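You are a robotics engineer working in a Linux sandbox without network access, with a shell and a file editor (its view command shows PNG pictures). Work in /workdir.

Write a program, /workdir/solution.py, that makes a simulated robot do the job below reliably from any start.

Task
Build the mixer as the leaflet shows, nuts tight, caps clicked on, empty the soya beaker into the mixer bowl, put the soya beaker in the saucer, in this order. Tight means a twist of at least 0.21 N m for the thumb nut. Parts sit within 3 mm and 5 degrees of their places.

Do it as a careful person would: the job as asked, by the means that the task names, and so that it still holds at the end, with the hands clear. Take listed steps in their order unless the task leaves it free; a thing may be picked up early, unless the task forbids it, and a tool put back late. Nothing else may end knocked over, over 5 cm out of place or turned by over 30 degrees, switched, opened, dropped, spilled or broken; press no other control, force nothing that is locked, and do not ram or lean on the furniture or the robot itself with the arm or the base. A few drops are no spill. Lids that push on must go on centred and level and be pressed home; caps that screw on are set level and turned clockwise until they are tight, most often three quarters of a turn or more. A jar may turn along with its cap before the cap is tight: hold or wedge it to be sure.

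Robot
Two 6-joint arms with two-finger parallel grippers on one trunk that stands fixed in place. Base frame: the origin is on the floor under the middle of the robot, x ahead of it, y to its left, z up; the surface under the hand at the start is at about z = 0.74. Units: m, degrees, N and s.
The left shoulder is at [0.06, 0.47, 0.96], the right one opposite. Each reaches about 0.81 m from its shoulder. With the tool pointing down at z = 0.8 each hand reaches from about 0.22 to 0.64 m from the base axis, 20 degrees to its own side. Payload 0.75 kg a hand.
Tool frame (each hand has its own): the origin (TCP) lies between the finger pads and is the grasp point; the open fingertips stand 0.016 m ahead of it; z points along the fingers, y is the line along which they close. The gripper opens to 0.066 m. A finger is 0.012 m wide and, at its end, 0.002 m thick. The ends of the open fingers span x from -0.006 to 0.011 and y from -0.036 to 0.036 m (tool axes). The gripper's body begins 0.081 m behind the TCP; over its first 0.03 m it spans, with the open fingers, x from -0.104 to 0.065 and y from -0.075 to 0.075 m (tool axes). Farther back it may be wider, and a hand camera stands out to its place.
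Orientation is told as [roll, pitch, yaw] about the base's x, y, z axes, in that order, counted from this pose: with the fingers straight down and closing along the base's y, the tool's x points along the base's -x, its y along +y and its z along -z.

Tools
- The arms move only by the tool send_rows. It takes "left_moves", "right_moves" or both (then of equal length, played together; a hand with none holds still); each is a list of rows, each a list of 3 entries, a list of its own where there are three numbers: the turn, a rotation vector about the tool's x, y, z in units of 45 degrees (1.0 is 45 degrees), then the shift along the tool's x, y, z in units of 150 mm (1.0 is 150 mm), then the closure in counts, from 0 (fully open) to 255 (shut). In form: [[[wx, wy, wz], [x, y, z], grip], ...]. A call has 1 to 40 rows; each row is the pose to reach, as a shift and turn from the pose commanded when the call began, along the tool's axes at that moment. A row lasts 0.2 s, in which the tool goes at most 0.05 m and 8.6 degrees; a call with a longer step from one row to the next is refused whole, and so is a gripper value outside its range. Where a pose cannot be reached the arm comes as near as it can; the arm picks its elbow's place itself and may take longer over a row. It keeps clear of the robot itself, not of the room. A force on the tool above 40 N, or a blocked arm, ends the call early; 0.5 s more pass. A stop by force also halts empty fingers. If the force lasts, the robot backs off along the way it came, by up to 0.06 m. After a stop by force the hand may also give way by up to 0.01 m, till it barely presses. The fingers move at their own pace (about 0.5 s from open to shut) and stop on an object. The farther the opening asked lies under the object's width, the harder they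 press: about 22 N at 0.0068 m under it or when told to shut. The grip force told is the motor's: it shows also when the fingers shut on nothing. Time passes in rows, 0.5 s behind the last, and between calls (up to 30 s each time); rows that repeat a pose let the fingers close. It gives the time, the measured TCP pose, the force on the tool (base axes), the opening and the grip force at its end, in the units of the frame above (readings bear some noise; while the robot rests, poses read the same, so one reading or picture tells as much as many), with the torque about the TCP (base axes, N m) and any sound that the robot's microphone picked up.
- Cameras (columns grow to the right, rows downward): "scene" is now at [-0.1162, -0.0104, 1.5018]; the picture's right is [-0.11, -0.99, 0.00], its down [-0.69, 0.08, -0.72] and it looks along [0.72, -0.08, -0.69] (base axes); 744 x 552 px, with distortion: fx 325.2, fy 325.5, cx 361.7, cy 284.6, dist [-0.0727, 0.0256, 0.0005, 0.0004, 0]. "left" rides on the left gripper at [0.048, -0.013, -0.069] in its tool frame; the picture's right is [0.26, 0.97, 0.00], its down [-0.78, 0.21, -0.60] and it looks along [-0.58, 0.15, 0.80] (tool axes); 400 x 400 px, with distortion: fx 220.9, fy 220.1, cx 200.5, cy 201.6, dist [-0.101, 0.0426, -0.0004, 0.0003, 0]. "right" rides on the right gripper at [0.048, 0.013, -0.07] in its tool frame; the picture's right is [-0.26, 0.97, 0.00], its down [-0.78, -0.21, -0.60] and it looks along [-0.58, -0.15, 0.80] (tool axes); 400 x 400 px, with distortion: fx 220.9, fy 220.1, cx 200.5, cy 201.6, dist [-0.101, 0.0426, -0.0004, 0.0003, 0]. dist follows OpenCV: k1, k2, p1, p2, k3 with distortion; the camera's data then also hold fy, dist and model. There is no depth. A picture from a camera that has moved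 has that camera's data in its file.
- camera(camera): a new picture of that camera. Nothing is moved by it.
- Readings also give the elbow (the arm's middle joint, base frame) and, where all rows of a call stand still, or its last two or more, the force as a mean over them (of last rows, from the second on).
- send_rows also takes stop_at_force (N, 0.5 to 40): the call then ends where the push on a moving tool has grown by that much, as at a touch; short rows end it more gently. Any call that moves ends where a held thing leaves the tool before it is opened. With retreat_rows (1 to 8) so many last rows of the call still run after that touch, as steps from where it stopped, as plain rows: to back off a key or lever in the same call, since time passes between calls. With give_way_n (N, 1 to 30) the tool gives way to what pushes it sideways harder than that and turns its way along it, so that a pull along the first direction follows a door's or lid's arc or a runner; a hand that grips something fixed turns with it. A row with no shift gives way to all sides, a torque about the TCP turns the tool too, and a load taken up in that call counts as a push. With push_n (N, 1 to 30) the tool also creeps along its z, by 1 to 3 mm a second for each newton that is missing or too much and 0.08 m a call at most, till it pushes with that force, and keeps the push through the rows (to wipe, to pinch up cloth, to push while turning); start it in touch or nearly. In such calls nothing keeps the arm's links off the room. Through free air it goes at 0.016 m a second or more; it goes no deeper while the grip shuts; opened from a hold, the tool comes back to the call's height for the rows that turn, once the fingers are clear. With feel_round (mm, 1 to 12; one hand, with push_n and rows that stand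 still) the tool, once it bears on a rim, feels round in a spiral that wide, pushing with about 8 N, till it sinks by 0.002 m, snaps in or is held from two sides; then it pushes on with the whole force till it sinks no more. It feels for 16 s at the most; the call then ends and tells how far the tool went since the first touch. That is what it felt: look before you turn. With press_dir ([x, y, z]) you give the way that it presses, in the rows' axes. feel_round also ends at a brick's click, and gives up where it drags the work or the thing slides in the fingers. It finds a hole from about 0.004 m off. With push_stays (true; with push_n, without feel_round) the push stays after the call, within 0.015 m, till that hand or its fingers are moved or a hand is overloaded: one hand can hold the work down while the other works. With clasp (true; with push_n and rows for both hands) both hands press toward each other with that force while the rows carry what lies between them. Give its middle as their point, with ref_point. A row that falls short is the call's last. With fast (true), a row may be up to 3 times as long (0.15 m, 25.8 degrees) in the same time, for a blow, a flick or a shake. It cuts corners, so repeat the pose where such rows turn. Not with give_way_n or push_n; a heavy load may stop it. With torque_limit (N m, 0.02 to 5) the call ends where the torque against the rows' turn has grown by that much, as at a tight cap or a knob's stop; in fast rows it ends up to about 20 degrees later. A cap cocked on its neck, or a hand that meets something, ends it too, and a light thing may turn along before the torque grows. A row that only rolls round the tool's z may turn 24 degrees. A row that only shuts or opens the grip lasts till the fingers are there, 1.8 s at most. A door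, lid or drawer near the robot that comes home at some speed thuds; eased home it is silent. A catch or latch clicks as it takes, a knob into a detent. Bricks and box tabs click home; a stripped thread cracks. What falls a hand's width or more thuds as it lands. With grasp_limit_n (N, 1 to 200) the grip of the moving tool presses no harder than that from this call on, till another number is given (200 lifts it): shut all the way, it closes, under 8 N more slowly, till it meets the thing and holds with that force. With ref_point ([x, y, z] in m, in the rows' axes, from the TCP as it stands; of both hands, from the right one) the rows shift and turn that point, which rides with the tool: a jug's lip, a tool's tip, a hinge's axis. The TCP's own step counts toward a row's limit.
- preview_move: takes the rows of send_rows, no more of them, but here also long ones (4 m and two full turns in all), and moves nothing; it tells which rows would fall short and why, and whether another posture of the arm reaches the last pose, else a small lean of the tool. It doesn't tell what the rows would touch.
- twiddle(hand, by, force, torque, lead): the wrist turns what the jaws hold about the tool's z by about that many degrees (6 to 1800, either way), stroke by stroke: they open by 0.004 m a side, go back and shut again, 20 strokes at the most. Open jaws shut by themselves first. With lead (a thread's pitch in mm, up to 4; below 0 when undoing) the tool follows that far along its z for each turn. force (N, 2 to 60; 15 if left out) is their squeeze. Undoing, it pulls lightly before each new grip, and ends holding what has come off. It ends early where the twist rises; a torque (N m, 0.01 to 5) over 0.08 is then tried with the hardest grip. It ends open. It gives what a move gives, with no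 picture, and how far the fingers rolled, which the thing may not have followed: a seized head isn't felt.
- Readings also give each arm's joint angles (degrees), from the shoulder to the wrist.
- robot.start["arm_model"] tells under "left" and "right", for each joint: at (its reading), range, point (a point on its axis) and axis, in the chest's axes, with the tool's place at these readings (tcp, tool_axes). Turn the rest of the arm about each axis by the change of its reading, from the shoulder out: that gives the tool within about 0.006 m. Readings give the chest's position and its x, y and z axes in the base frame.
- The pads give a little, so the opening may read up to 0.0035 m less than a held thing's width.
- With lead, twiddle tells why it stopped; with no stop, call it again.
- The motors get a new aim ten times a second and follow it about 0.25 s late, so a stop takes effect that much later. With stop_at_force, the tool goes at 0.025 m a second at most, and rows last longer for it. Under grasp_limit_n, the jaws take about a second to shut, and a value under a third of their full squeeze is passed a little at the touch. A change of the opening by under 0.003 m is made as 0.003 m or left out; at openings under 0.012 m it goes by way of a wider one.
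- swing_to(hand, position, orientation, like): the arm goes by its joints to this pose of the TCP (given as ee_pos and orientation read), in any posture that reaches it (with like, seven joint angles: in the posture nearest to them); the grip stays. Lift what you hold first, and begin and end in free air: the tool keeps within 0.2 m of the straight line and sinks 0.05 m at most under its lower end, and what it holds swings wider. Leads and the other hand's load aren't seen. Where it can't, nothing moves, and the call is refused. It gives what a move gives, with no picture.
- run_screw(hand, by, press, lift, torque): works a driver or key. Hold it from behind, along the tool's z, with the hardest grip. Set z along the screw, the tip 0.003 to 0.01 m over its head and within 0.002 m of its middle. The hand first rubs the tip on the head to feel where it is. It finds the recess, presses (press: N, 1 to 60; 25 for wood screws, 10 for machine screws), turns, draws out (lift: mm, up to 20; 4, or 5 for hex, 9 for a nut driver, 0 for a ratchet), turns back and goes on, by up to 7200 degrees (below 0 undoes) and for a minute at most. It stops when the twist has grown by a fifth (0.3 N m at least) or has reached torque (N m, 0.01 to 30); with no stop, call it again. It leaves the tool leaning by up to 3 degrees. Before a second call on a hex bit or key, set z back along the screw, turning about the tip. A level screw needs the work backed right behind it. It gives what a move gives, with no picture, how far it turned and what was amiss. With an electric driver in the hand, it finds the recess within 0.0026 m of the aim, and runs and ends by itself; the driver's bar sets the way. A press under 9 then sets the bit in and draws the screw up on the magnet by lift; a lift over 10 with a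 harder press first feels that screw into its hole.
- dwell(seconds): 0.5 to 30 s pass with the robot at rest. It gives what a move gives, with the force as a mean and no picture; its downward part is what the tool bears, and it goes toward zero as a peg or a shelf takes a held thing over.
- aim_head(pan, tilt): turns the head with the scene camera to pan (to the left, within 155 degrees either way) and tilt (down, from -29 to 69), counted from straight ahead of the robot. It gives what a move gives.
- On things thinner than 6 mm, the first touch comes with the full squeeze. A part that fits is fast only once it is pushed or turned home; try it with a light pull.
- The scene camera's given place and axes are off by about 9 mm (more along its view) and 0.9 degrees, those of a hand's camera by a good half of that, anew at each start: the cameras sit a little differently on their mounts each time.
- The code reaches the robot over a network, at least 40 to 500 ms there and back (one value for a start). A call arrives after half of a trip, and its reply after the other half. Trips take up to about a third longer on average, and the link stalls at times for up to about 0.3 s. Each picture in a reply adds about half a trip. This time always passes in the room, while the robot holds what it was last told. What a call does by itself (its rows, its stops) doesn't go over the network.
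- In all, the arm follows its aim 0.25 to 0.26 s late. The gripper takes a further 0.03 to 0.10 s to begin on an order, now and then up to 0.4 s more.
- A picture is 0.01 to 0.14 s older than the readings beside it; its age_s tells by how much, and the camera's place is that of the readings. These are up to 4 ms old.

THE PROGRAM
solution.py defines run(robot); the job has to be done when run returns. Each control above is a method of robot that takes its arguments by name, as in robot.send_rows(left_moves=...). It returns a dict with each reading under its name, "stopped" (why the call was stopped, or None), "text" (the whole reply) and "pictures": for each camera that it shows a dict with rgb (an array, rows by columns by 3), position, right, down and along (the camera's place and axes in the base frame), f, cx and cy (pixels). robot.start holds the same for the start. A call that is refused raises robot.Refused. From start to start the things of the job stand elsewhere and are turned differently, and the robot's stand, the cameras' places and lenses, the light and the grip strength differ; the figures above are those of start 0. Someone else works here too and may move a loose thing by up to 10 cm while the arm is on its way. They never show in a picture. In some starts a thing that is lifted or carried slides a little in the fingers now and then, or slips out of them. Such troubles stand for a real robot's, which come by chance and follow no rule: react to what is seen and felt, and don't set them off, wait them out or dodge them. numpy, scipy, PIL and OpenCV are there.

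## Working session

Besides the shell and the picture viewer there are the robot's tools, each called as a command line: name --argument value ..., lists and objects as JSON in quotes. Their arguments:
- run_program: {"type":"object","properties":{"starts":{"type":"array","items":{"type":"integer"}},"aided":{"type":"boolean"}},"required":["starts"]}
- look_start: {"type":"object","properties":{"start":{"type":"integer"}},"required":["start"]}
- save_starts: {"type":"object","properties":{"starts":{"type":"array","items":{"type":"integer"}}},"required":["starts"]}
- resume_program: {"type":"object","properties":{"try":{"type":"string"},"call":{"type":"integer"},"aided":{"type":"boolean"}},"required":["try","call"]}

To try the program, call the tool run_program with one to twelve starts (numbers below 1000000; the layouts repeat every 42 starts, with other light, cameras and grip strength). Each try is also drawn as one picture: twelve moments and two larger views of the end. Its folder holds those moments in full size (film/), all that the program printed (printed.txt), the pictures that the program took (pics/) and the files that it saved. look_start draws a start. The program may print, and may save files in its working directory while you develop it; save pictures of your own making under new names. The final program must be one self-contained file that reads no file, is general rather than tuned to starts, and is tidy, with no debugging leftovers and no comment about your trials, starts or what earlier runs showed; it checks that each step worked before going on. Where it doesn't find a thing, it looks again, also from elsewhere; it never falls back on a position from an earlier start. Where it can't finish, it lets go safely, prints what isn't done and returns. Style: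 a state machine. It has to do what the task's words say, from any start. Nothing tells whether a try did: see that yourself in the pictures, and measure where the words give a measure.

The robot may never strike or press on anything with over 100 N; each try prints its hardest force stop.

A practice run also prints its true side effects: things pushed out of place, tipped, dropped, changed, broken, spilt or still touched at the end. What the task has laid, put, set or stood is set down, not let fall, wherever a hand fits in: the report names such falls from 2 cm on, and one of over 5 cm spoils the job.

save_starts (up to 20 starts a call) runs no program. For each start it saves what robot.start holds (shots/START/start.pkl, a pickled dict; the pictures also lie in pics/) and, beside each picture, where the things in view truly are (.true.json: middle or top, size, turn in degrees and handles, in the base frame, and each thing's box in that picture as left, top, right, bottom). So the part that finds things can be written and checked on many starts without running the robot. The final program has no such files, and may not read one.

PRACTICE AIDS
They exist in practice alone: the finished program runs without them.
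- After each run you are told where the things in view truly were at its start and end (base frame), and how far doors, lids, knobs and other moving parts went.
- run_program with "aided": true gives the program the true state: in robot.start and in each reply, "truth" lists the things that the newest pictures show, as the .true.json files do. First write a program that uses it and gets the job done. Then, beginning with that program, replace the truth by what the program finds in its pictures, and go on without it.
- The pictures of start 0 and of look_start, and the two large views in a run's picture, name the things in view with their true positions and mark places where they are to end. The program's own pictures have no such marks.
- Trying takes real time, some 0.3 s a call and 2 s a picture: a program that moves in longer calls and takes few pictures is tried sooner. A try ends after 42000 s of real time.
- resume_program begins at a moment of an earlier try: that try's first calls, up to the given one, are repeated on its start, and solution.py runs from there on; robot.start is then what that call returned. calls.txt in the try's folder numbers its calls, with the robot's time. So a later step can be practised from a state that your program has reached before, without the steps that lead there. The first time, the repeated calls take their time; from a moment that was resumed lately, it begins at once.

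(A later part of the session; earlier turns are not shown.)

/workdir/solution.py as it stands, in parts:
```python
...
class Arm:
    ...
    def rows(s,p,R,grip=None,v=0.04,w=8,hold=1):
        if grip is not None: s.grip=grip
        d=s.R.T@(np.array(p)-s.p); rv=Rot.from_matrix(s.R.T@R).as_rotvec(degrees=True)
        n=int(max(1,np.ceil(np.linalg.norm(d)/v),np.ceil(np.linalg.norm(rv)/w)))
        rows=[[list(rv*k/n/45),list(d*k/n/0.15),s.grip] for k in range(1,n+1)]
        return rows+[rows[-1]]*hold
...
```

View /workdir/v/a.png

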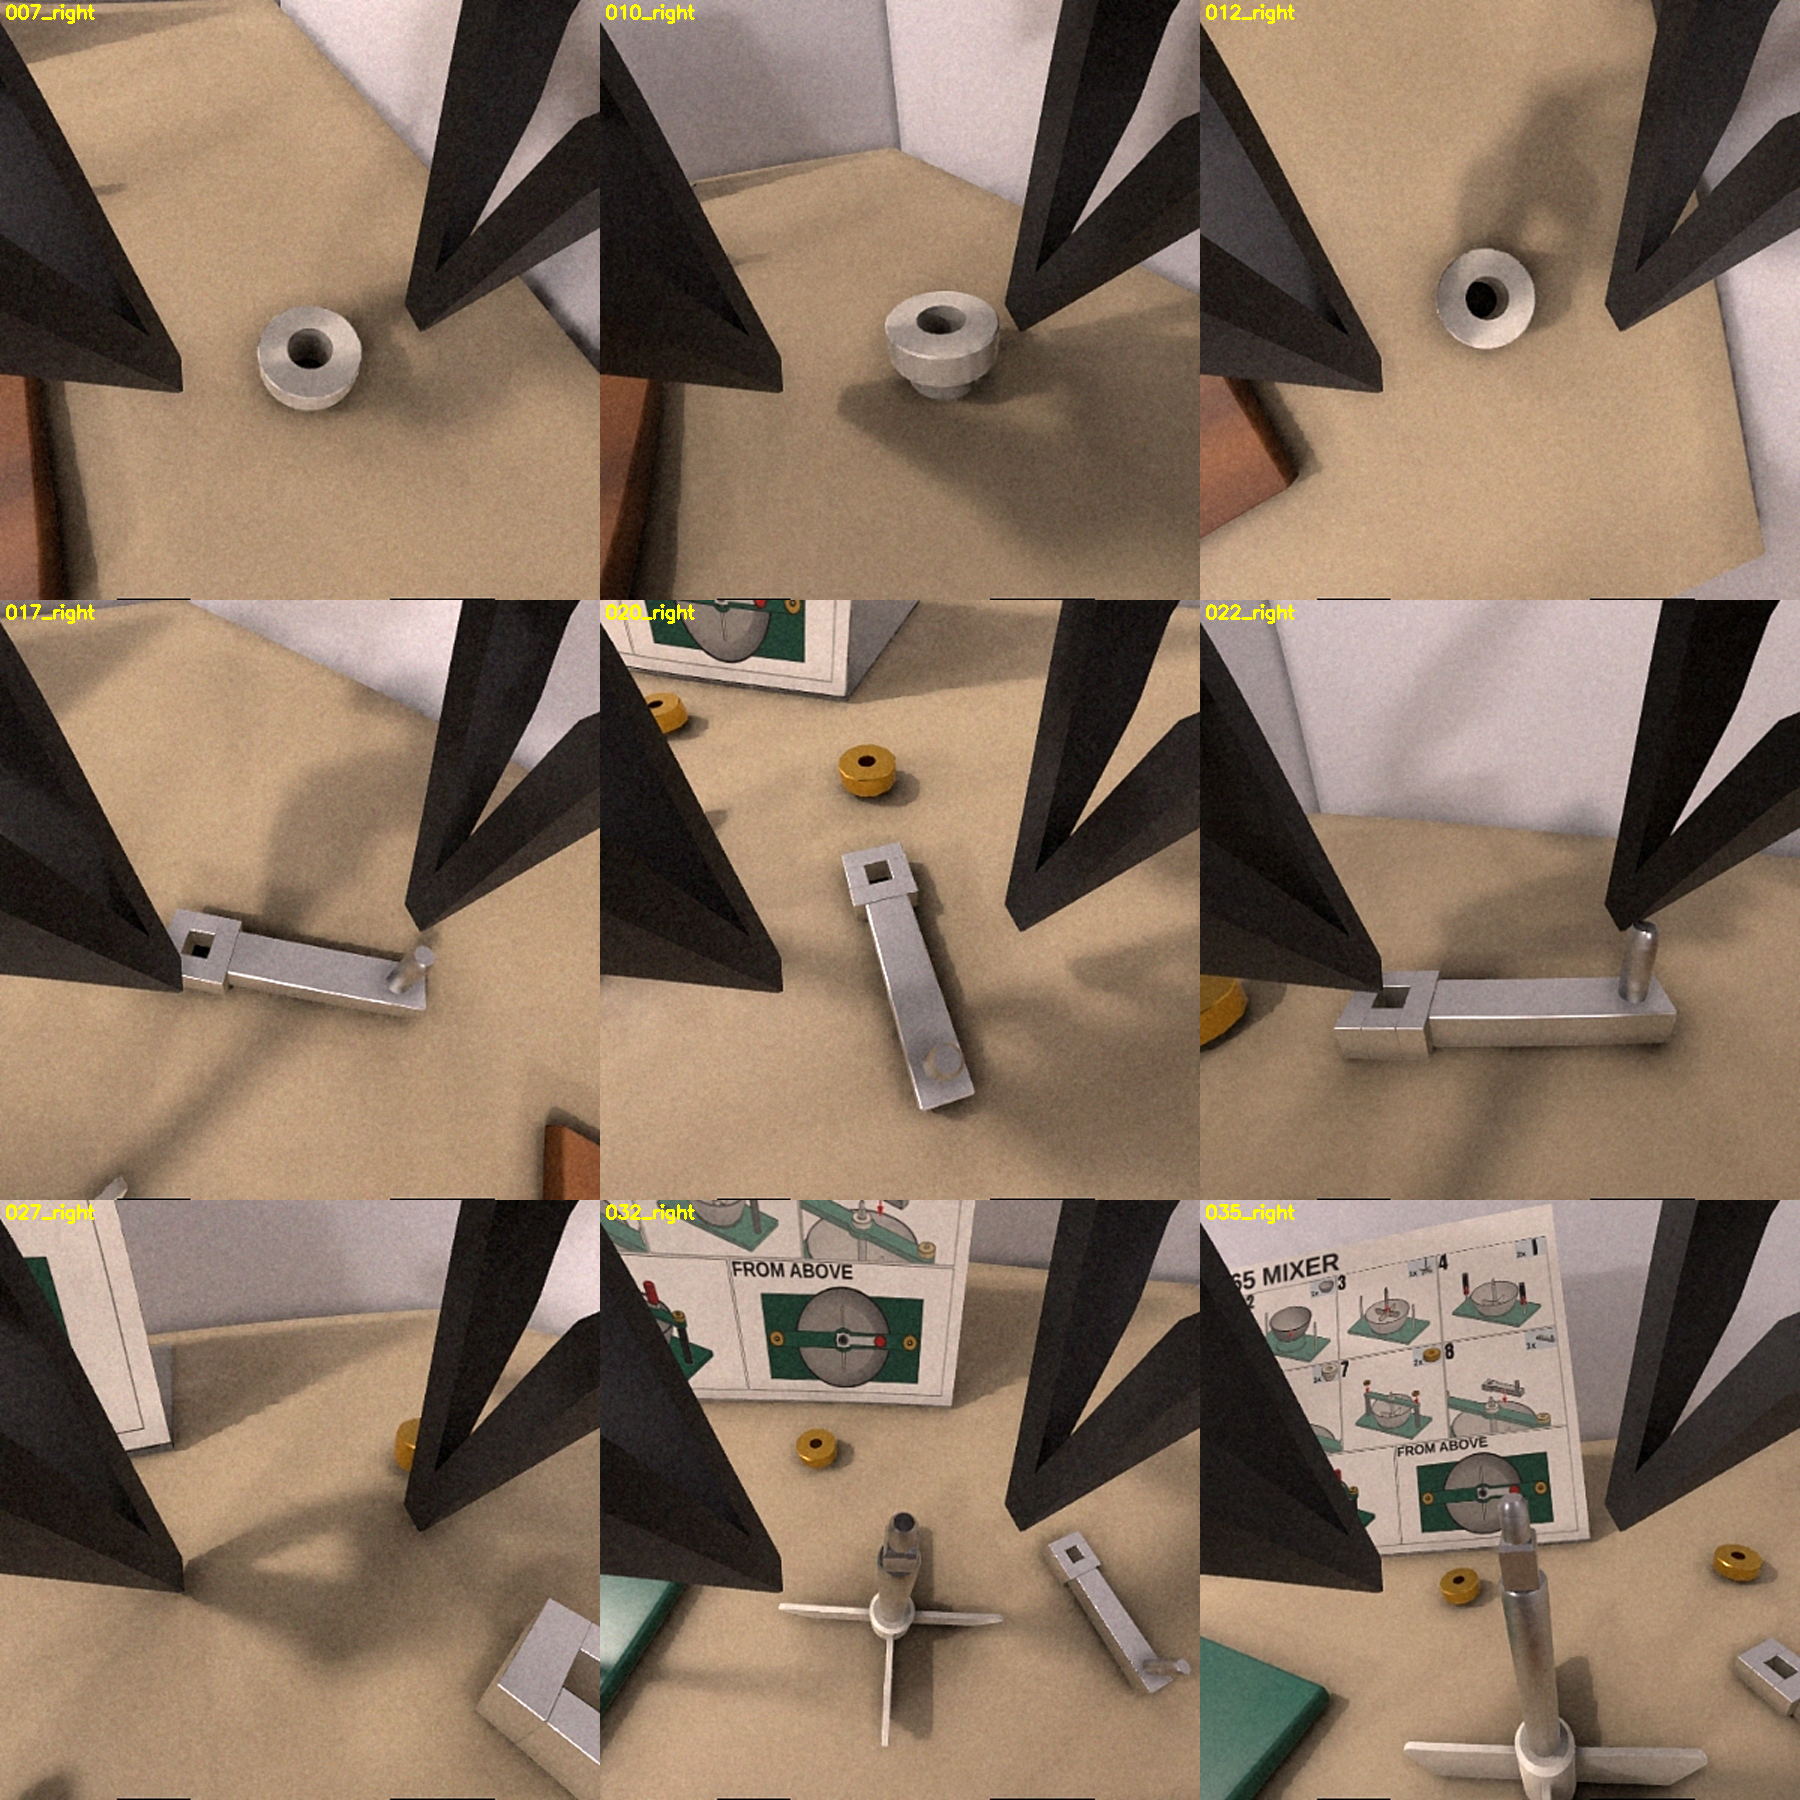

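View /workdir/v/b.png

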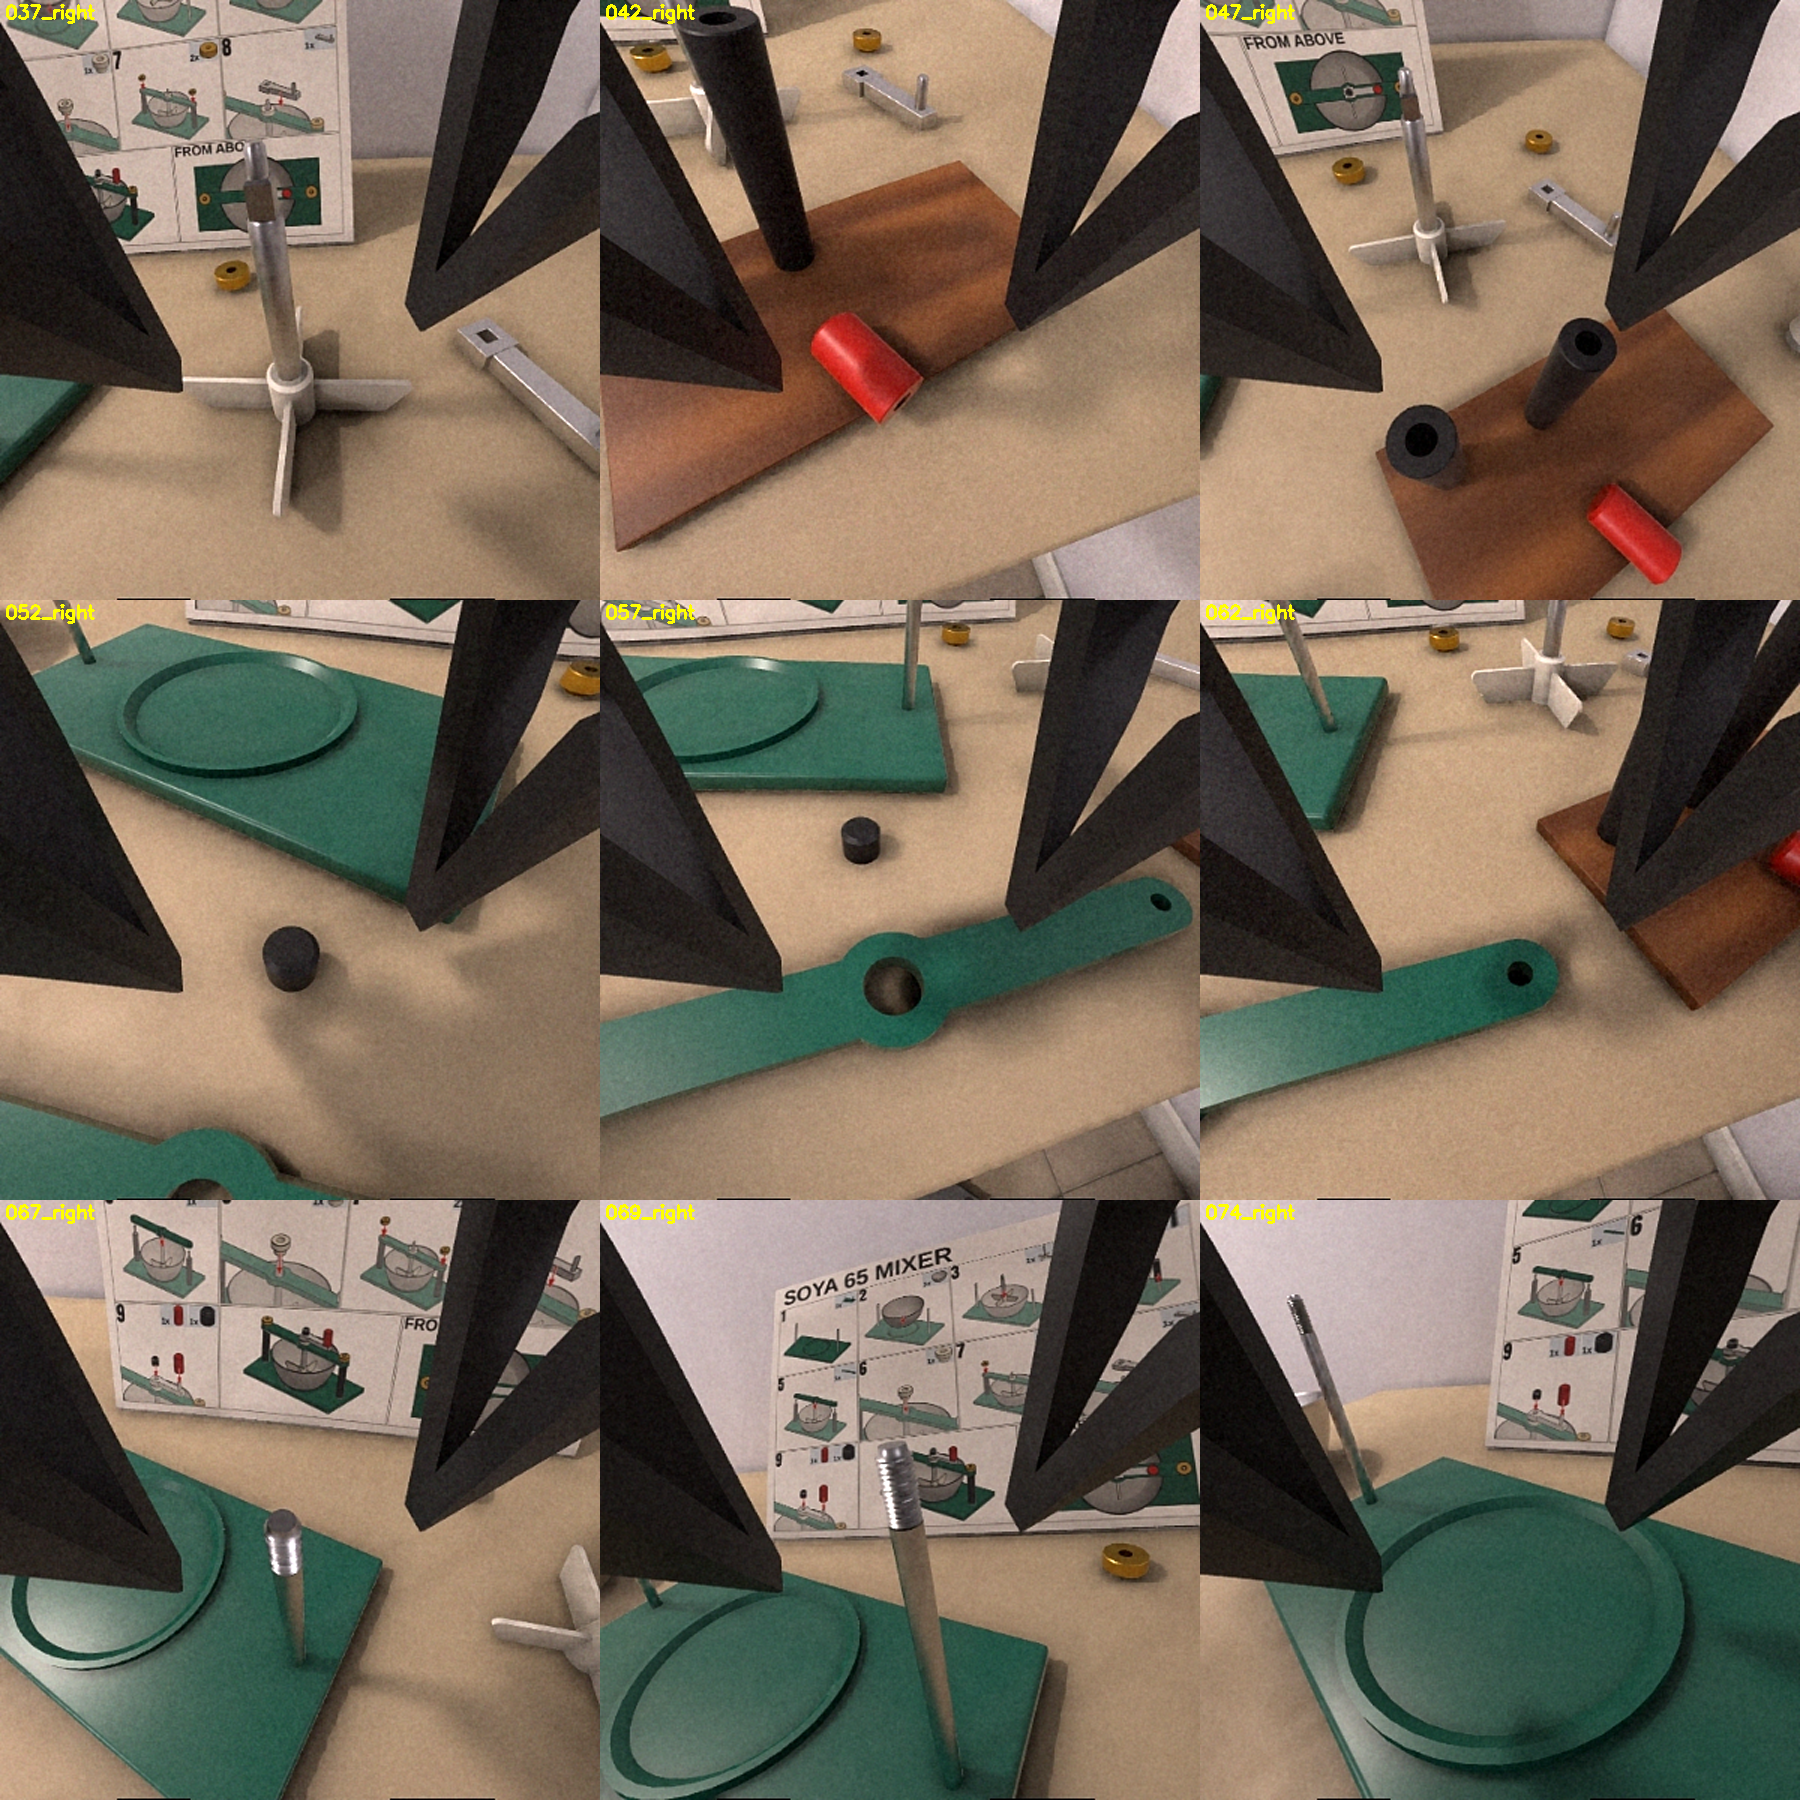

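View /workdir/v/c.png

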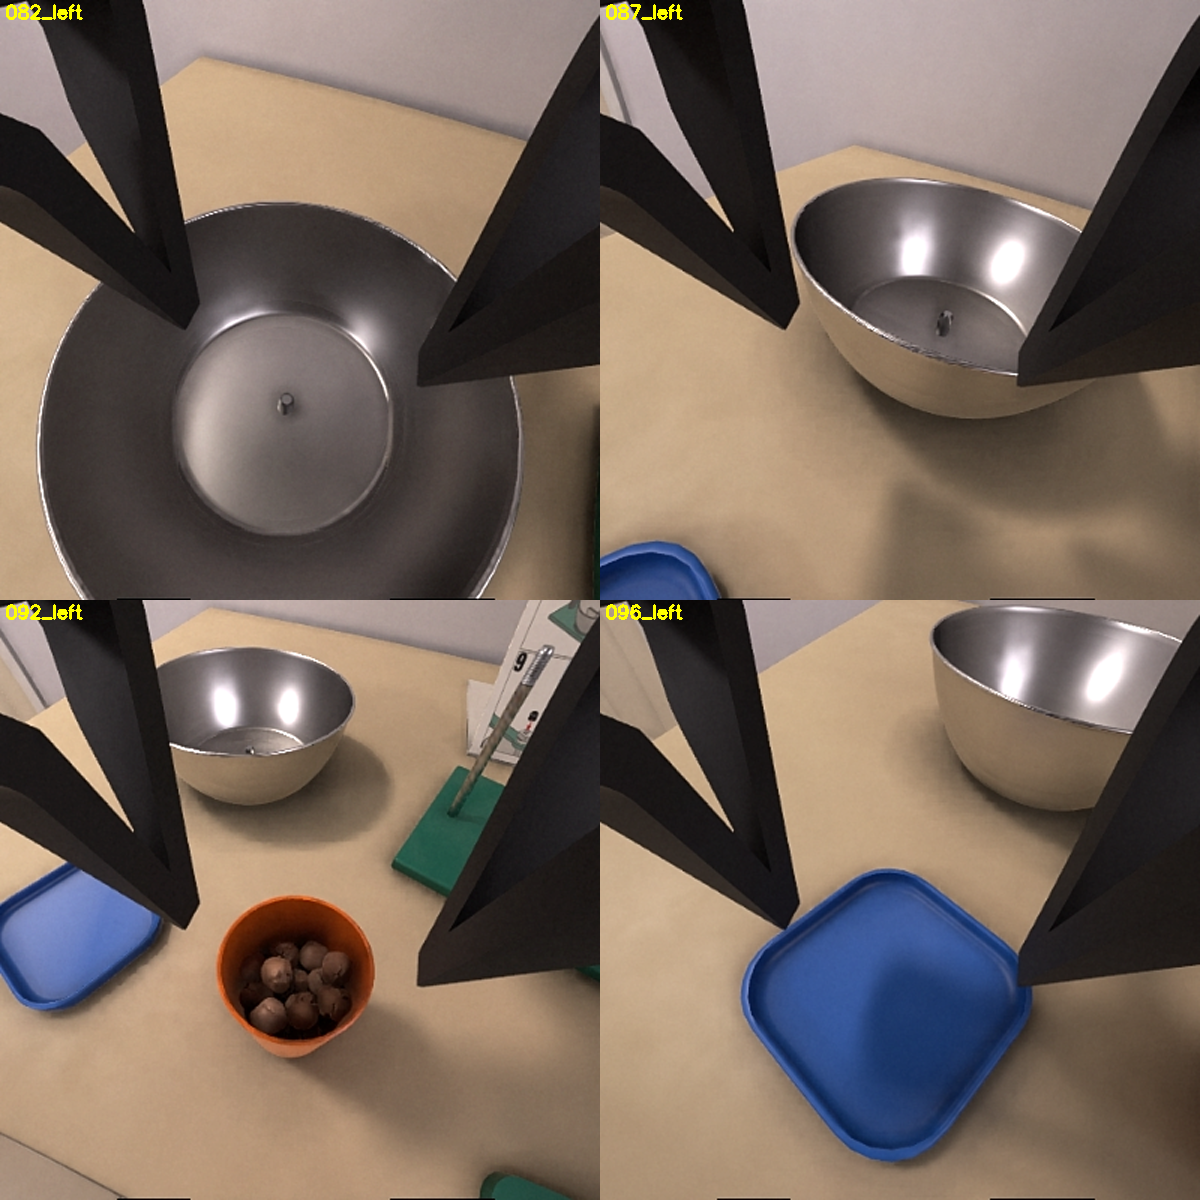

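```bash
cd /workdir; python3 -c "
import pickle
L=pickle.load(open('runs/006_start0/log.pkl','rb'))
std=set(L[0][-1].keys())
for i,e in enumerate(L):
    o=e[-1]
    ex={k:v for k,v in o.items() if k not in std and 'allow a turn' not in k}
    if e[0]=='go' and ex: print(i,ex)
print(L[6][-1]['text'])
print(L[7][-1].keys())
print({k:v for k,v in L[7][-1]['pictures']['right'].items() if k!='rgb'})
"; cat runs/006_start0/pics/010_right.json
```

```text
2 {'left_mean force': [6.71, -3.04, 1.08], 'right_mean force': [7.04, 1.04, 3.04]}
4 {'left_mean force': [5.7, -3.06, 0.05], 'right_mean force': [2.81, -0.19, 3.11]}
6 {'right hand out of reach, approached as far as the arm can': "row 4 (row 4: the arm can't take that pose from this posture; short by 0.0 m and 6.0 degrees)"}
8 {'left_mean force': [4.35, -2.17, -0.04], 'right_mean force': [-10.17, 1.16, 2.4]}
12 {'left_mean force': [3.9, -2.28, 0.15], 'right_mean force': [2.81, 0.57, 2.66]}
14 {'left_mean force': [3.63, -2.03, 0.37], 'right_mean force': [3.01, -0.29, 2.19]}
16 {'left_mean force': [2.85, -1.71, 0.13], 'right_mean force': [-3.86, -1.65, -0.72]}
20 {'left_mean force': [2.47, -1.24, -0.3], 'right_mean force': [2.68, -0.1, 7.79]}
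24 {'left_mean force': [1.99, -1.21, -0.04], 'right_mean force': [21.18, 7.04, -0.63]}
26 {'left_mean force': [1.85, -0.95, -0.59], 'right_mean force': [11.44, 4.38, -2.43]}
28 {'left_mean force': [1.76, -0.54, -0.4], 'right_mean force': [2.52, 1.14, 1.42]}
32 {'left_mean force': [1.7, -0.82, -0.25], 'right_mean force': [2.15, 0.15, 3.41]}
36 {'left_mean force': [1.58, -0.49, -0.07], 'right_mean force': [2.09, 0.34, 3.28]}
40 {'left_mean force': [1.37, -0.83, -0.48], 'right_mean force': [2.64, 2.5, 2.85]}
44 {'left_mean force': [1.06, -0.84, -0.09], 'right_mean force': [2.31, 2.06, 2.95]}
48 {'left_mean force': [0.86, -0.74, -0.46], 'right_mean force': [2.62, 1.33, 3.03]}
52 {'left_mean force': [1.05, -0.49, -0.22], 'right_mean force': [17.05, 11.55, 0.01]}
54 {'left_mean force': [0.98, -0.23, -0.04], 'right_mean force': [10.53, 6.67, -2.73]}
58 {'left_mean force': [0.44, -0.6, 0.03], 'right_mean force': [3.0, 1.88, 2.84]}
60 {'right hand out of reach, approached as far as the arm can': 'row 5 (row 5: the arm is stretched; short by 0.004 m and 0.0 degrees)'}
62 {'left_mean force': [0.55, -0.33, 0.07], 'right_mean force': [8.9, 3.77, 0.91]}
64 {'left_mean force': [2.23, -1.21, 2.97], 'right_mean force': [7.13, 3.06, -0.1]}
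68 {'left_mean force': [1.62, -0.42, 3.17], 'right_mean force': [5.45, 2.46, -0.48]}
72 {'left_mean force': [1.15, -0.65, 3.23], 'right_mean force': [4.77, 1.98, -0.31]}
76 {'left_mean force': [1.17, -1.66, 3.24], 'right_mean force': [3.93, 1.48, -0.96]}
t: 11.5
left_ee_pos: [0.3508, 0.3494, 0.9962]
left_orientation: [0.4, 1.3, 0.0]
left_ft_force: [5.5, -2.0, -0.3]
left_ft_torque: [0.07, 0.08, 0.01]
left_finger_gap: 0.066
left_grasp_force: 0.0
left_joint angles: [22.4, -6.1, 0.0, 109.3, 0.2, 78.1, 22.3]
left_elbow: [0.085, 0.4599, 1.2648]
right_ee_pos: [0.4222, -0.5366, 0.7696]
right_orientation: [0.6, -22.9, 0.7]
right_ft_force: [7.7, -2.1, -5.5]
right_ft_torque: [0.16, 0.12, 0.09]
right_finger_gap: 0.066
right_grasp_force: 0.0
right_joint angles: [-13.8, 19.9, 0.0, 133.4, 53.2, 7.7, -66.4]
right_elbow: [0.2141, -0.5079, 1.2221]
right hand out of reach, approached as far as the arm can: row 4 (row 4: the arm can't take that pose from this posture; short by 0.0 m and 6.0 degrees)
right joints allow a turn about the tool's z of: [240.0, -110.0]
chest position: [-0.0, 0.0001, 0.9599]
chest axes: [[1.0, 0.0, 0.0], [0.0, 1.0, 0.0], [0.0, 0.0, 1.0]]
head pan, tilt: [-6.5, 43.9]
dict_keys(['stopped', 'text', 'taken', 'truth', 'pictures'])
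{'position': array([ 0.3522, -0.5253,  0.8155]), 'right': array([0.2277, 0.9672, 0.1123]), 'down': array([ 0.4814, -0.2121,  0.8505]), 'along': array([ 0.8463, -0.1396, -0.514 ]), 'f': 220.9, 'cx': 200.5, 'cy': 201.6, 'fy': 220.1, 'dist': array([-0.101 ,  0.0426, -0.0004,  0.0003,  0.    ]), 'model': 'radial', 'age_s': 0.022}
{"position": [0.3522, -0.5253, 0.8155], "right": [0.2277, 0.9672, 0.1123], "down": [0.4814, -0.2121, 0.8505], "along": [0.8463, -0.1396, -0.514], "f": 220.9, "cx": 200.5, "cy": 201.6, "fy": 220.1, "dist": [-0.101, 0.0426, -0.0004, 0.0003, 0], "model": "radial", "age_s": 0.022}
```

```bash
cd /workdir; cat > dev/kin.py <<'E'
import numpy as np, pickle, cv2, time
from scipy.spatial.transform import Rotation as Rot
R0=np.diag([-1.,1,-1])
def ori(rpy): return Rot.from_euler('xyz',rpy,degrees=True).as_matrix()@R0
def rpy(R): return Rot.from_matrix(R@R0).as_euler('xyz',degrees=True)
def Rz(a): c,s=np.cos(a),np.sin(a); return np.array([[c,-s,0],[s,c,0],[0,0,1]])
def Ry(a): c,s=np.cos(a),np.sin(a); return np.array([[c,0,s],[0,1,0],[-s,0,c]])
def Rx(a): c,s=np.cos(a),np.sin(a); return np.array([[1,0,0],[0,c,-s],[0,s,c]])
L1=np.hypot(0.3,0.05955); A1=np.arctan2(0.05955,0.3); L2=0.3; L3=0.1998
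SG={'right':1,'left':-1}
def shoulder(side): return np.array([0.06,-0.47*SG[side],0.96])
# q in radians, "right-handed" convention: q=(s*q1,q2,q3,s*q4,q5,s*q6)
def qread(o,side):
    j=np.radians(np.array(o[side+'_joint angles'])[[0,1,3,4,5,6]]); s=SG[side]
    return j*np.array([s,1,1,s,1,s])
def fk(q,side,full=False):
    S=shoulder(side); A=Rz(q[0])
    E=S+A@Ry(q[1]+A1)@[0,0,L1]; B=A@Ry(q[1]+q[2]); W=E+B[:,2]*L2
    C=B@Rz(q[3]); D=C@Ry(q[4]); R=D@Rz(q[5]); p=W+R[:,2]*L3
    if not full: return p,R
    ax=np.array([[0,0,1],A[:,1],A[:,1],B[:,2],C[:,1],R[:,2]]); pt=np.array([S,S,E,W,W,W])
    J=np.vstack([np.cross(ax,p-pt).T,ax.T])
    return p,R,J,E,W
def ik(p,R,side,near):
    w=np.array(p)-R[:,2]*L3-shoulder(side); q1=np.arctan2(w[1],w[0]); r=np.hypot(w[0],w[1]); d=np.linalg.norm(w)
    if d>L1+L2-1e-4: return None
    a=np.arctan2(r,w[2])-np.arccos((L1*L1+d*d-L2*L2)/(2*L1*d))
    b=np.pi-np.arccos((L1*L1+L2*L2-d*d)/(2*L1*L2))
    q2=a-A1; q3=b+A1
    M=(Rz(q1)@Ry(q2+q3)).T@R
    best=None
    for s in (1,-1):
        q5=s*np.arccos(np.clip(M[2,2],-1,1)); q4=np.arctan2(s*M[1,2],s*M[0,2]); q6=np.arctan2(s*M[2,1],-s*M[2,0])
        q=np.array([q1,q2,q3,q4,q5,q6])
        c=np.abs(q-near).sum()
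        if best is None or c<best[0]: best=(c,q)
    return best[1]
def qfit(o,side):
    q0=qread(o,side); q=q0.copy(); P=np.array(o[side+'_ee_pos']); Rm=ori(o[side+'_orientation']); El=np.array(o[side+'_elbow'])
    p,R,J,E,W=fk(q,side,True)
    JE=np.zeros((3,6)); JE[:,0]=np.cross([0,0,1],E-shoulder(side)); JE[:,1]=np.cross(J[3:,1],E-shoulder(side))
    sa=np.radians(0.04); sp=1e-4
    A=np.vstack([J[:3]/sp,J[3:]/sa,JE/sp,np.eye(6)/sa])
    b=np.r_[(P-p)/sp,Rot.from_matrix(Rm@R.T).as_rotvec()/sa,(El-E)/sp,np.zeros(6)]
    return q+np.linalg.lstsq(A,b,rcond=None)[0]
E
cat > t1.py <<'E'
exec(open('dev/kin.py').read())
L=pickle.load(open('runs/006_start0/log.pkl','rb'))
for side in('right','left'):
  D=[]
  for e in L:
    if e[0]!='go': continue
    o=e[-1]; q=qread(o,side); p,R,J,E,W=fk(q,side,True)
    D.append(np.r_[(o[side+'_ee_pos']-p)*1e3,R.T@(o[side+'_ee_pos']-p)*1e3,(o[side+'_elbow']-E)*1e3,Rot.from_matrix(ori(o[side+'_orientation'])@R.T).as_rotvec(degrees=True), np.degrees(ik(p,R,side,q)-q).max()])
  D=np.array(D); print(np.round(D.mean(0),2),np.round(D.std(0),2),sep='\n')
for s in range(0,40,4):
    d=pickle.load(open(f'shots/{s}/start.pkl','rb')); print(d['chest position'],d['head pan, tilt'],d['left_ee_pos'],d['right_ee_pos'],d['right_orientation'],d['pictures']['scene']['position'],[ (round(d['pictures'][c]['f']),d['pictures'][c]['rgb'].shape[:2]) for c in d['pictures']])
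    for side in ('right','left'):
        pc=d['pictures'][side]; R=ori(d[side+'_orientation']); print('    ',np.round(R.T@(pc['position']-d[side+'_ee_pos']),4),np.round(R.T@pc['along'],3),np.round(R.T@pc['right'],3),pc['cx'],pc['cy'],pc['dist'])
E
python3 t1.py
```

```text
[ 0.06 -0.05  0.05 -0.06 -0.07 -0.04  0.   -0.04  0.08 -0.   -0.04 -0.06
  0.  ]
[0.21 0.23 0.34 0.23 0.24 0.32 0.34 0.3  0.3  0.06 0.05 0.05 0.  ]
[-0.01  0.09 -0.14  0.01  0.09  0.14 -0.   -0.03  0.19 -0.   -0.01  0.06
  0.  ]
[0.16 0.19 0.25 0.16 0.19 0.25 0.32 0.29 0.18 0.04 0.05 0.04 0.  ]
[-0.0, 0.0001, 0.9599] [-6.5, 43.9] [0.3251, 0.1404, 1.0572] [0.313, -0.1658, 1.0574] [-0.6, 0.4, 0.1] [-0.1162 -0.0104  1.5018] [(325, (552, 744)), (221, (400, 400)), (221, (400, 400))]
     [ 0.0468  0.0125 -0.0699] [-0.577 -0.152  0.803] [-0.254  0.967 -0.   ] 200.5 201.6 [-0.101   0.0426 -0.0004  0.0003  0.    ]
     [ 0.0477 -0.012  -0.0693] [-0.577  0.153  0.802] [0.257 0.966 0.001] 200.5 201.6 [-0.101   0.0426 -0.0004  0.0003  0.    ]
[0.0, -0.0, 0.9599] [-1.1, 58.2] [0.282, 0.0698, 1.0827] [0.3122, -0.1675, 1.0581] [-0.5, 0.4, 0.1] [-1.3160e-01 -1.4000e-03  1.4808e+00] [(304, (552, 744)), (221, (400, 400)), (221, (400, 400))]
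     [ 0.0477  0.0117 -0.0696] [-0.577 -0.153  0.802] [-0.257  0.966  0.   ] 200.5 201.6 [-0.101   0.0426 -0.0004  0.0003  0.    ]
     [ 0.0474 -0.0132 -0.0692] [-0.576  0.152  0.803] [0.256 0.967 0.   ] 200.5 201.6 [-0.101   0.0426 -0.0004  0.0003  0.    ]
[-0.0001, -0.0002, 0.9602] [-1.8, 49.4] [0.2745, 0.0939, 1.0565] [0.3101, -0.172, 1.0983] [-0.5, 0.3, 0.0] [-0.1212 -0.0027  1.4932] [(322, (552, 744)), (221, (400, 400)), (221, (400, 400))]
     [ 0.0491  0.0121 -0.0699] [-0.577 -0.152  0.803] [-0.257  0.967 -0.001] 200.5 201.6 [-0.101   0.0426 -0.0004  0.0003  0.    ]
     [ 0.048  -0.0133 -0.0691] [-0.576  0.154  0.803] [ 0.256  0.967 -0.002] 200.5 201.6 [-0.101   0.0426 -0.0004  0.0003  0.    ]
[-0.0001, 0.0001, 0.9602] [-9.0, 47.6] [0.2701, 0.1069, 1.109] [0.352, -0.2258, 1.0577] [-0.4, 0.5, 0.0] [-0.1203 -0.0138  1.496 ] [(318, (552, 744)), (221, (400, 400)), (221, (400, 400))]
     [ 0.0492  0.013  -0.0696] [-0.579 -0.152  0.801] [-0.256  0.967 -0.001] 200.5 201.6 [-0.101   0.0426 -0.0004  0.0003  0.    ]
     [ 0.0484 -0.0129 -0.0691] [-0.579  0.153  0.801] [0.256 0.967 0.001] 200.5 201.6 [-0.101   0.0426 -0.0004  0.0003  0.    ]
[-0.0, -0.0, 0.96] [-1.9, 52.6] [0.3367, 0.2482, 1.0834] [0.2814, -0.0699, 1.0566] [-0.6, 0.2, 0.0] [-0.1247 -0.0028  1.4885] [(323, (552, 744)), (221, (400, 400)), (221, (400, 400))]
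     [ 0.0455  0.0131 -0.0668] [-0.577 -0.151  0.803] [-0.254  0.967 -0.001] 200.5 201.6 [-0.101   0.0426 -0.0004  0.0003  0.    ]
     [ 0.0459 -0.0117 -0.066 ] [-0.576  0.154  0.802] [ 0.256  0.967 -0.001] 200.5 201.6 [-0.101   0.0426 -0.0004  0.0003  0.    ]
[0.0, 0.0, 0.96] [-7.2, 42.7] [0.3213, 0.1484, 1.0573] [0.2829, -0.0641, 1.0561] [-0.7, 0.3, 0.0] [-0.1153 -0.0116  1.5036] [(395, (552, 744)), (221, (400, 400)), (221, (400, 400))]
     [ 0.0469  0.0116 -0.0697] [-0.577 -0.152  0.802] [-0.255  0.967 -0.   ] 200.5 201.6 [-0.101   0.0426 -0.0004  0.0003  0.    ]
     [ 0.047  -0.0126 -0.0689] [-0.577  0.154  0.802] [ 0.257  0.966 -0.   ] 200.5 201.6 [-0.101   0.0426 -0.0004  0.0003  0.    ]
[-0.0002, 0.0001, 0.9599] [-0.8, 51.7] [0.277, 0.0875, 1.0566] [0.3573, -0.2176, 1.0579] [-0.4, 0.4, 0.0] [-1.2370e-01 -1.3000e-03  1.4899e+00] [(395, (552, 744)), (221, (400, 400)), (221, (400, 400))]
     [ 0.0466  0.0131 -0.0696] [-0.577 -0.152  0.803] [-0.255  0.967 -0.001] 200.5 201.6 [-0.101   0.0426 -0.0004  0.0003  0.    ]
     [ 0.0474 -0.0123 -0.0689] [-0.578  0.154  0.802] [ 0.255  0.967 -0.001] 200.5 201.6 [-0.101   0.0426 -0.0004  0.0003  0.    ]
[0.0001, 0.0, 0.9601] [-13.2, 48.9] [0.2731, 0.0989, 1.0574] [0.3135, -0.1646, 1.0582] [-0.5, 0.3, 0.0] [-0.1229 -0.0198  1.494 ] [(390, (552, 744)), (221, (400, 400)), (221, (400, 400))]
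     [ 0.0464  0.0126 -0.0697] [-0.576 -0.153  0.803] [-0.257  0.966  0.   ] 200.5 201.6 [-0.101   0.0426 -0.0004  0.0003  0.    ]
     [ 0.0474 -0.012  -0.0689] [-0.578  0.152  0.802] [ 0.255  0.967 -0.   ] 200.5 201.6 [-0.101   0.0426 -0.0004  0.0003  0.    ]
[0.0001, -0.0, 0.9598] [-11.9, 50.0] [0.3162, 0.1596, 1.0574] [0.2732, -0.0971, 1.0564] [-0.6, 0.3, 0.3] [-0.1236 -0.0177  1.4923] [(424, (552, 744)), (221, (400, 400)), (221, (400, 400))]
     [ 0.0474  0.0119 -0.0695] [-0.576 -0.152  0.803] [-0.257  0.967 -0.001] 200.5 201.6 [-0.101   0.0426 -0.0004  0.0003  0.    ]
     [ 0.0473 -0.0129 -0.0688] [-0.577  0.154  0.803] [ 0.256  0.967 -0.001] 200.5 201.6 [-0.101   0.0426 -0.0004  0.0003  0.    ]
[-0.0, -0.0001, 0.9601] [-12.4, 51.2] [0.3316, 0.1252, 1.057] [0.2755, -0.0876, 1.0571] [-0.6, 0.5, 0.1] [-0.125  -0.018   1.4907] [(315, (552, 744)), (221, (400, 400)), (221, (400, 400))]
     [ 0.0479  0.0136 -0.0698] [-0.575 -0.153  0.804] [-0.256  0.967  0.   ] 200.5 201.6 [-0.101   0.0426 -0.0004  0.0003  0.    ]
     [ 0.048  -0.0121 -0.0692] [-0.576  0.152  0.803] [0.256 0.967 0.001] 200.5 201.6 [-0.101   0.0426 -0.0004  0.0003  0.    ]
```

```bash
cd /workdir; cat > dev/e3.py <<'E'
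LOG=[]
class JArm:
    def __init__(s,robot,side,p,o):
        s.r=robot; s.side=side; s.grip=0
        r=robot.swing_to(hand=side,position=p,orientation=o)
        s.q=ik(p,ori(o),side,qread(r,side)); LOG.append(('swing',side,s.q.copy(),r))
    def play(s,qs,tag='',**kw):
        p0,R0_=fk(s.q,s.side); rows=[]
        for q in qs:
            p,R=fk(q,s.side)
            rows.append([list(Rot.from_matrix(R0_.T@R).as_rotvec(degrees=True)/45),list(R0_.T@(p-p0)/0.15),s.grip])
        o=s.r.send_rows(**{s.side+'_moves':rows},**kw); s.q=np.array(qs[-1]); LOG.append((tag,s.side,np.array(qs),o))
        for k in o:
            if 'reach' in k: print(k,o[k])
        return o
    def line(s,q,hold=0,tag='',step=2.5):
        n=int(max(1,np.ceil(np.degrees(np.abs(q-s.q).max())/step)))
        return s.play([s.q+(q-s.q)*k/n for k in range(1,n+1)]+[q]*hold,tag)
def run(robot):
    rng=np.random.default_rng(0)
    Lf=JArm(robot,'left',[0.35,0.4,1.05],[0,0,0])
    for p in ([0.45,-0.15,0.95],[0.35,-0.40,0.92]):
        A=JArm(robot,'right',p,[0,0,30]); q0=A.q.copy()
        for k in range(3): o=robot.dwell(seconds=10); LOG.append(('dwell','right',A.q[None],o))
        for k in list(range(1,9))+list(range(7,-9,-1))+list(range(-7,1)):
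            A.line(q0+np.radians(0.25*k),tag='sweep')
        for k in range(6): o=robot.dwell(seconds=0.5*2**k); LOG.append(('dwell','right',A.q[None],o))
        for k in range(40):
            A.line(q0+np.radians(rng.uniform(-1,1,6)*rng.choice([1,2,4])),tag='rand',hold=int(rng.integers(0,3)))
            if k%4==0: o=robot.dwell(seconds=1); LOG.append(('dwell','right',A.q[None],o))
    pickle.dump(LOG,open('log.pkl','wb'))
E
cat dev/kin.py dev/e3.py > solution.py
```

```text
(no output)
```

run_program --starts '[0,1]'

```text
start 0: the program ran to its end; ended at 353 s after 185 calls; force stops 0; side effects: none; picture: runs/007_start0/film.png
truly, at the start (base frame, m): mixer stand middle [0.556, -0.017, 0.808], turned -105.0 degrees; mixer bowl middle [0.595, 0.292, 0.776], turned -59.0 degrees; mixer paddle middle [0.564, -0.292, 0.807], turned -89.0 degrees; mixer bridge middle [0.347, -0.082, 0.745], turned -88.0 degrees; long sleeve middle [0.41, -0.275, 0.795], turned -74.0 degrees; long sleeve middle [0.426, -0.333, 0.795], turned -74.0 degrees; shaft bush middle [0.424, -0.541, 0.75], turned 39.0 degrees; mixer crank middle [0.577, -0.418, 0.757], turned -145.0 degrees; thumb nut middle [0.673, -0.232, 0.747], turned -70.0 degrees; thumb nut middle [0.662, -0.371, 0.747], turned 37.0 degrees; shaft cap middle [0.419, -0.085, 0.748], turned 121.0 degrees; crank cap middle [0.36, -0.355, 0.759], turned 31.0 degrees; soya beaker middle [0.392, 0.174, 0.783], turned 32.0 degrees; saucer top [0.392, 0.325, 0.744], turned -112.0 degrees; saucer middle [0.392, 0.325, 0.746], turned -112.0 degrees; peg board middle [0.404, -0.355, 0.753], turned -74.0 degrees
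truly, at the end (base frame, m): mixer stand middle [0.556, -0.017, 0.808], turned -105.0 degrees; mixer bowl middle [0.595, 0.292, 0.776], turned -59.0 degrees; mixer paddle middle [0.564, -0.292, 0.807], turned -89.0 degrees; mixer bridge middle [0.347, -0.082, 0.745], turned -88.0 degrees; long sleeve middle [0.41, -0.275, 0.795], turned -74.0 degrees; long sleeve middle [0.426, -0.333, 0.795], turned -74.0 degrees; shaft bush middle [0.424, -0.541, 0.75], turned 39.0 degrees; mixer crank middle [0.577, -0.418, 0.757], turned -145.0 degrees; thumb nut middle [0.673, -0.232, 0.747], turned -70.0 degrees; thumb nut middle [0.662, -0.371, 0.747], turned 37.0 degrees; shaft cap middle [0.419, -0.085, 0.748], turned 121.0 degrees; crank cap middle [0.36, -0.355, 0.759], turned 31.0 degrees; soya beaker middle [0.392, 0.174, 0.783], turned 32.0 degrees; saucer top [0.392, 0.325, 0.744], turned -112.0 degrees; peg board middle [0.404, -0.355, 0.753], turned -74.0 degrees; saucer middle [0.392, 0.325, 0.746], turned -112.0 degrees

start 1: the program ran to its end; ended at 312 s after 185 calls; force stops 0; side effects: none; picture: runs/007_start1/film.png
truly, at the start (base frame, m): mixer stand middle [0.44, -0.045, 0.808], turned -90.0 degrees; mixer bowl middle [0.573, 0.257, 0.776], turned 89.0 degrees; mixer paddle middle [0.53, -0.303, 0.807], turned 82.0 degrees; mixer bridge middle [0.264, -0.048, 0.745], turned -90.0 degrees; long sleeve middle [0.319, -0.241, 0.795], turned -94.0 degrees; long sleeve middle [0.314, -0.301, 0.795], turned -94.0 degrees; shaft bush middle [0.443, -0.451, 0.75], turned 144.0 degrees; mixer crank middle [0.286, -0.558, 0.757], turned 137.0 degrees; thumb nut middle [0.316, -0.392, 0.755], turned -27.0 degrees; thumb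 nut middle [0.531, -0.506, 0.747], turned 65.0 degrees; shaft cap middle [0.329, -0.099, 0.748], turned 1.0 degrees; crank cap middle [0.416, -0.391, 0.751], turned 17.0 degrees; soya beaker middle [0.316, 0.16, 0.783], turned 166.0 degrees; saucer top [0.297, 0.333, 0.744], turned 33.0 degrees; saucer middle [0.297, 0.333, 0.746], turned 33.0 degrees; peg board middle [0.285, -0.314, 0.753], turned -94.0 degrees
truly, at the end (base frame, m): mixer stand middle [0.44, -0.045, 0.808], turned -90.0 degrees; mixer bowl middle [0.573, 0.257, 0.776], turned 89.0 degrees; mixer paddle middle [0.53, -0.303, 0.807], turned 82.0 degrees; mixer bridge middle [0.264, -0.048, 0.745], turned -90.0 degrees; long sleeve middle [0.319, -0.241, 0.795], turned -94.0 degrees; long sleeve middle [0.314, -0.301, 0.795], turned -94.0 degrees; shaft bush middle [0.443, -0.451, 0.75], turned 144.0 degrees; mixer crank middle [0.286, -0.558, 0.757], turned 137.0 degrees; thumb nut middle [0.316, -0.392, 0.755], turned -27.0 degrees; shaft cap middle [0.329, -0.099, 0.748], turned 1.0 degrees; crank cap middle [0.416, -0.391, 0.751], turned 17.0 degrees; soya beaker middle [0.316, 0.16, 0.783], turned 166.0 degrees; saucer top [0.297, 0.333, 0.744], turned 33.0 degrees; peg board middle [0.285, -0.314, 0.753], turned -94.0 degrees; saucer middle [0.297, 0.333, 0.746], turned 33.0 degrees
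```

```bash
python3 -c "import matplotlib; print(matplotlib.__version__)"; pip list 2>/dev/null | head -40; which gcc g++ cc
```

```text
Traceback (most recent call last):
  File "<string>", line 1, in <module>
    import matplotlib; print(matplotlib.__version__)
    ^^^^^^^^^^^^^^^^^
ModuleNotFoundError: No module named 'matplotlib'
which: no gcc in (/usr/local/sbin:/usr/local/bin:/usr/sbin:/usr/bin:/sbin:/bin)
which: no g++ in (/usr/local/sbin:/usr/local/bin:/usr/sbin:/usr/bin:/sbin:/bin)
which: no cc in (/usr/local/sbin:/usr/local/bin:/usr/sbin:/usr/bin:/sbin:/bin)
```

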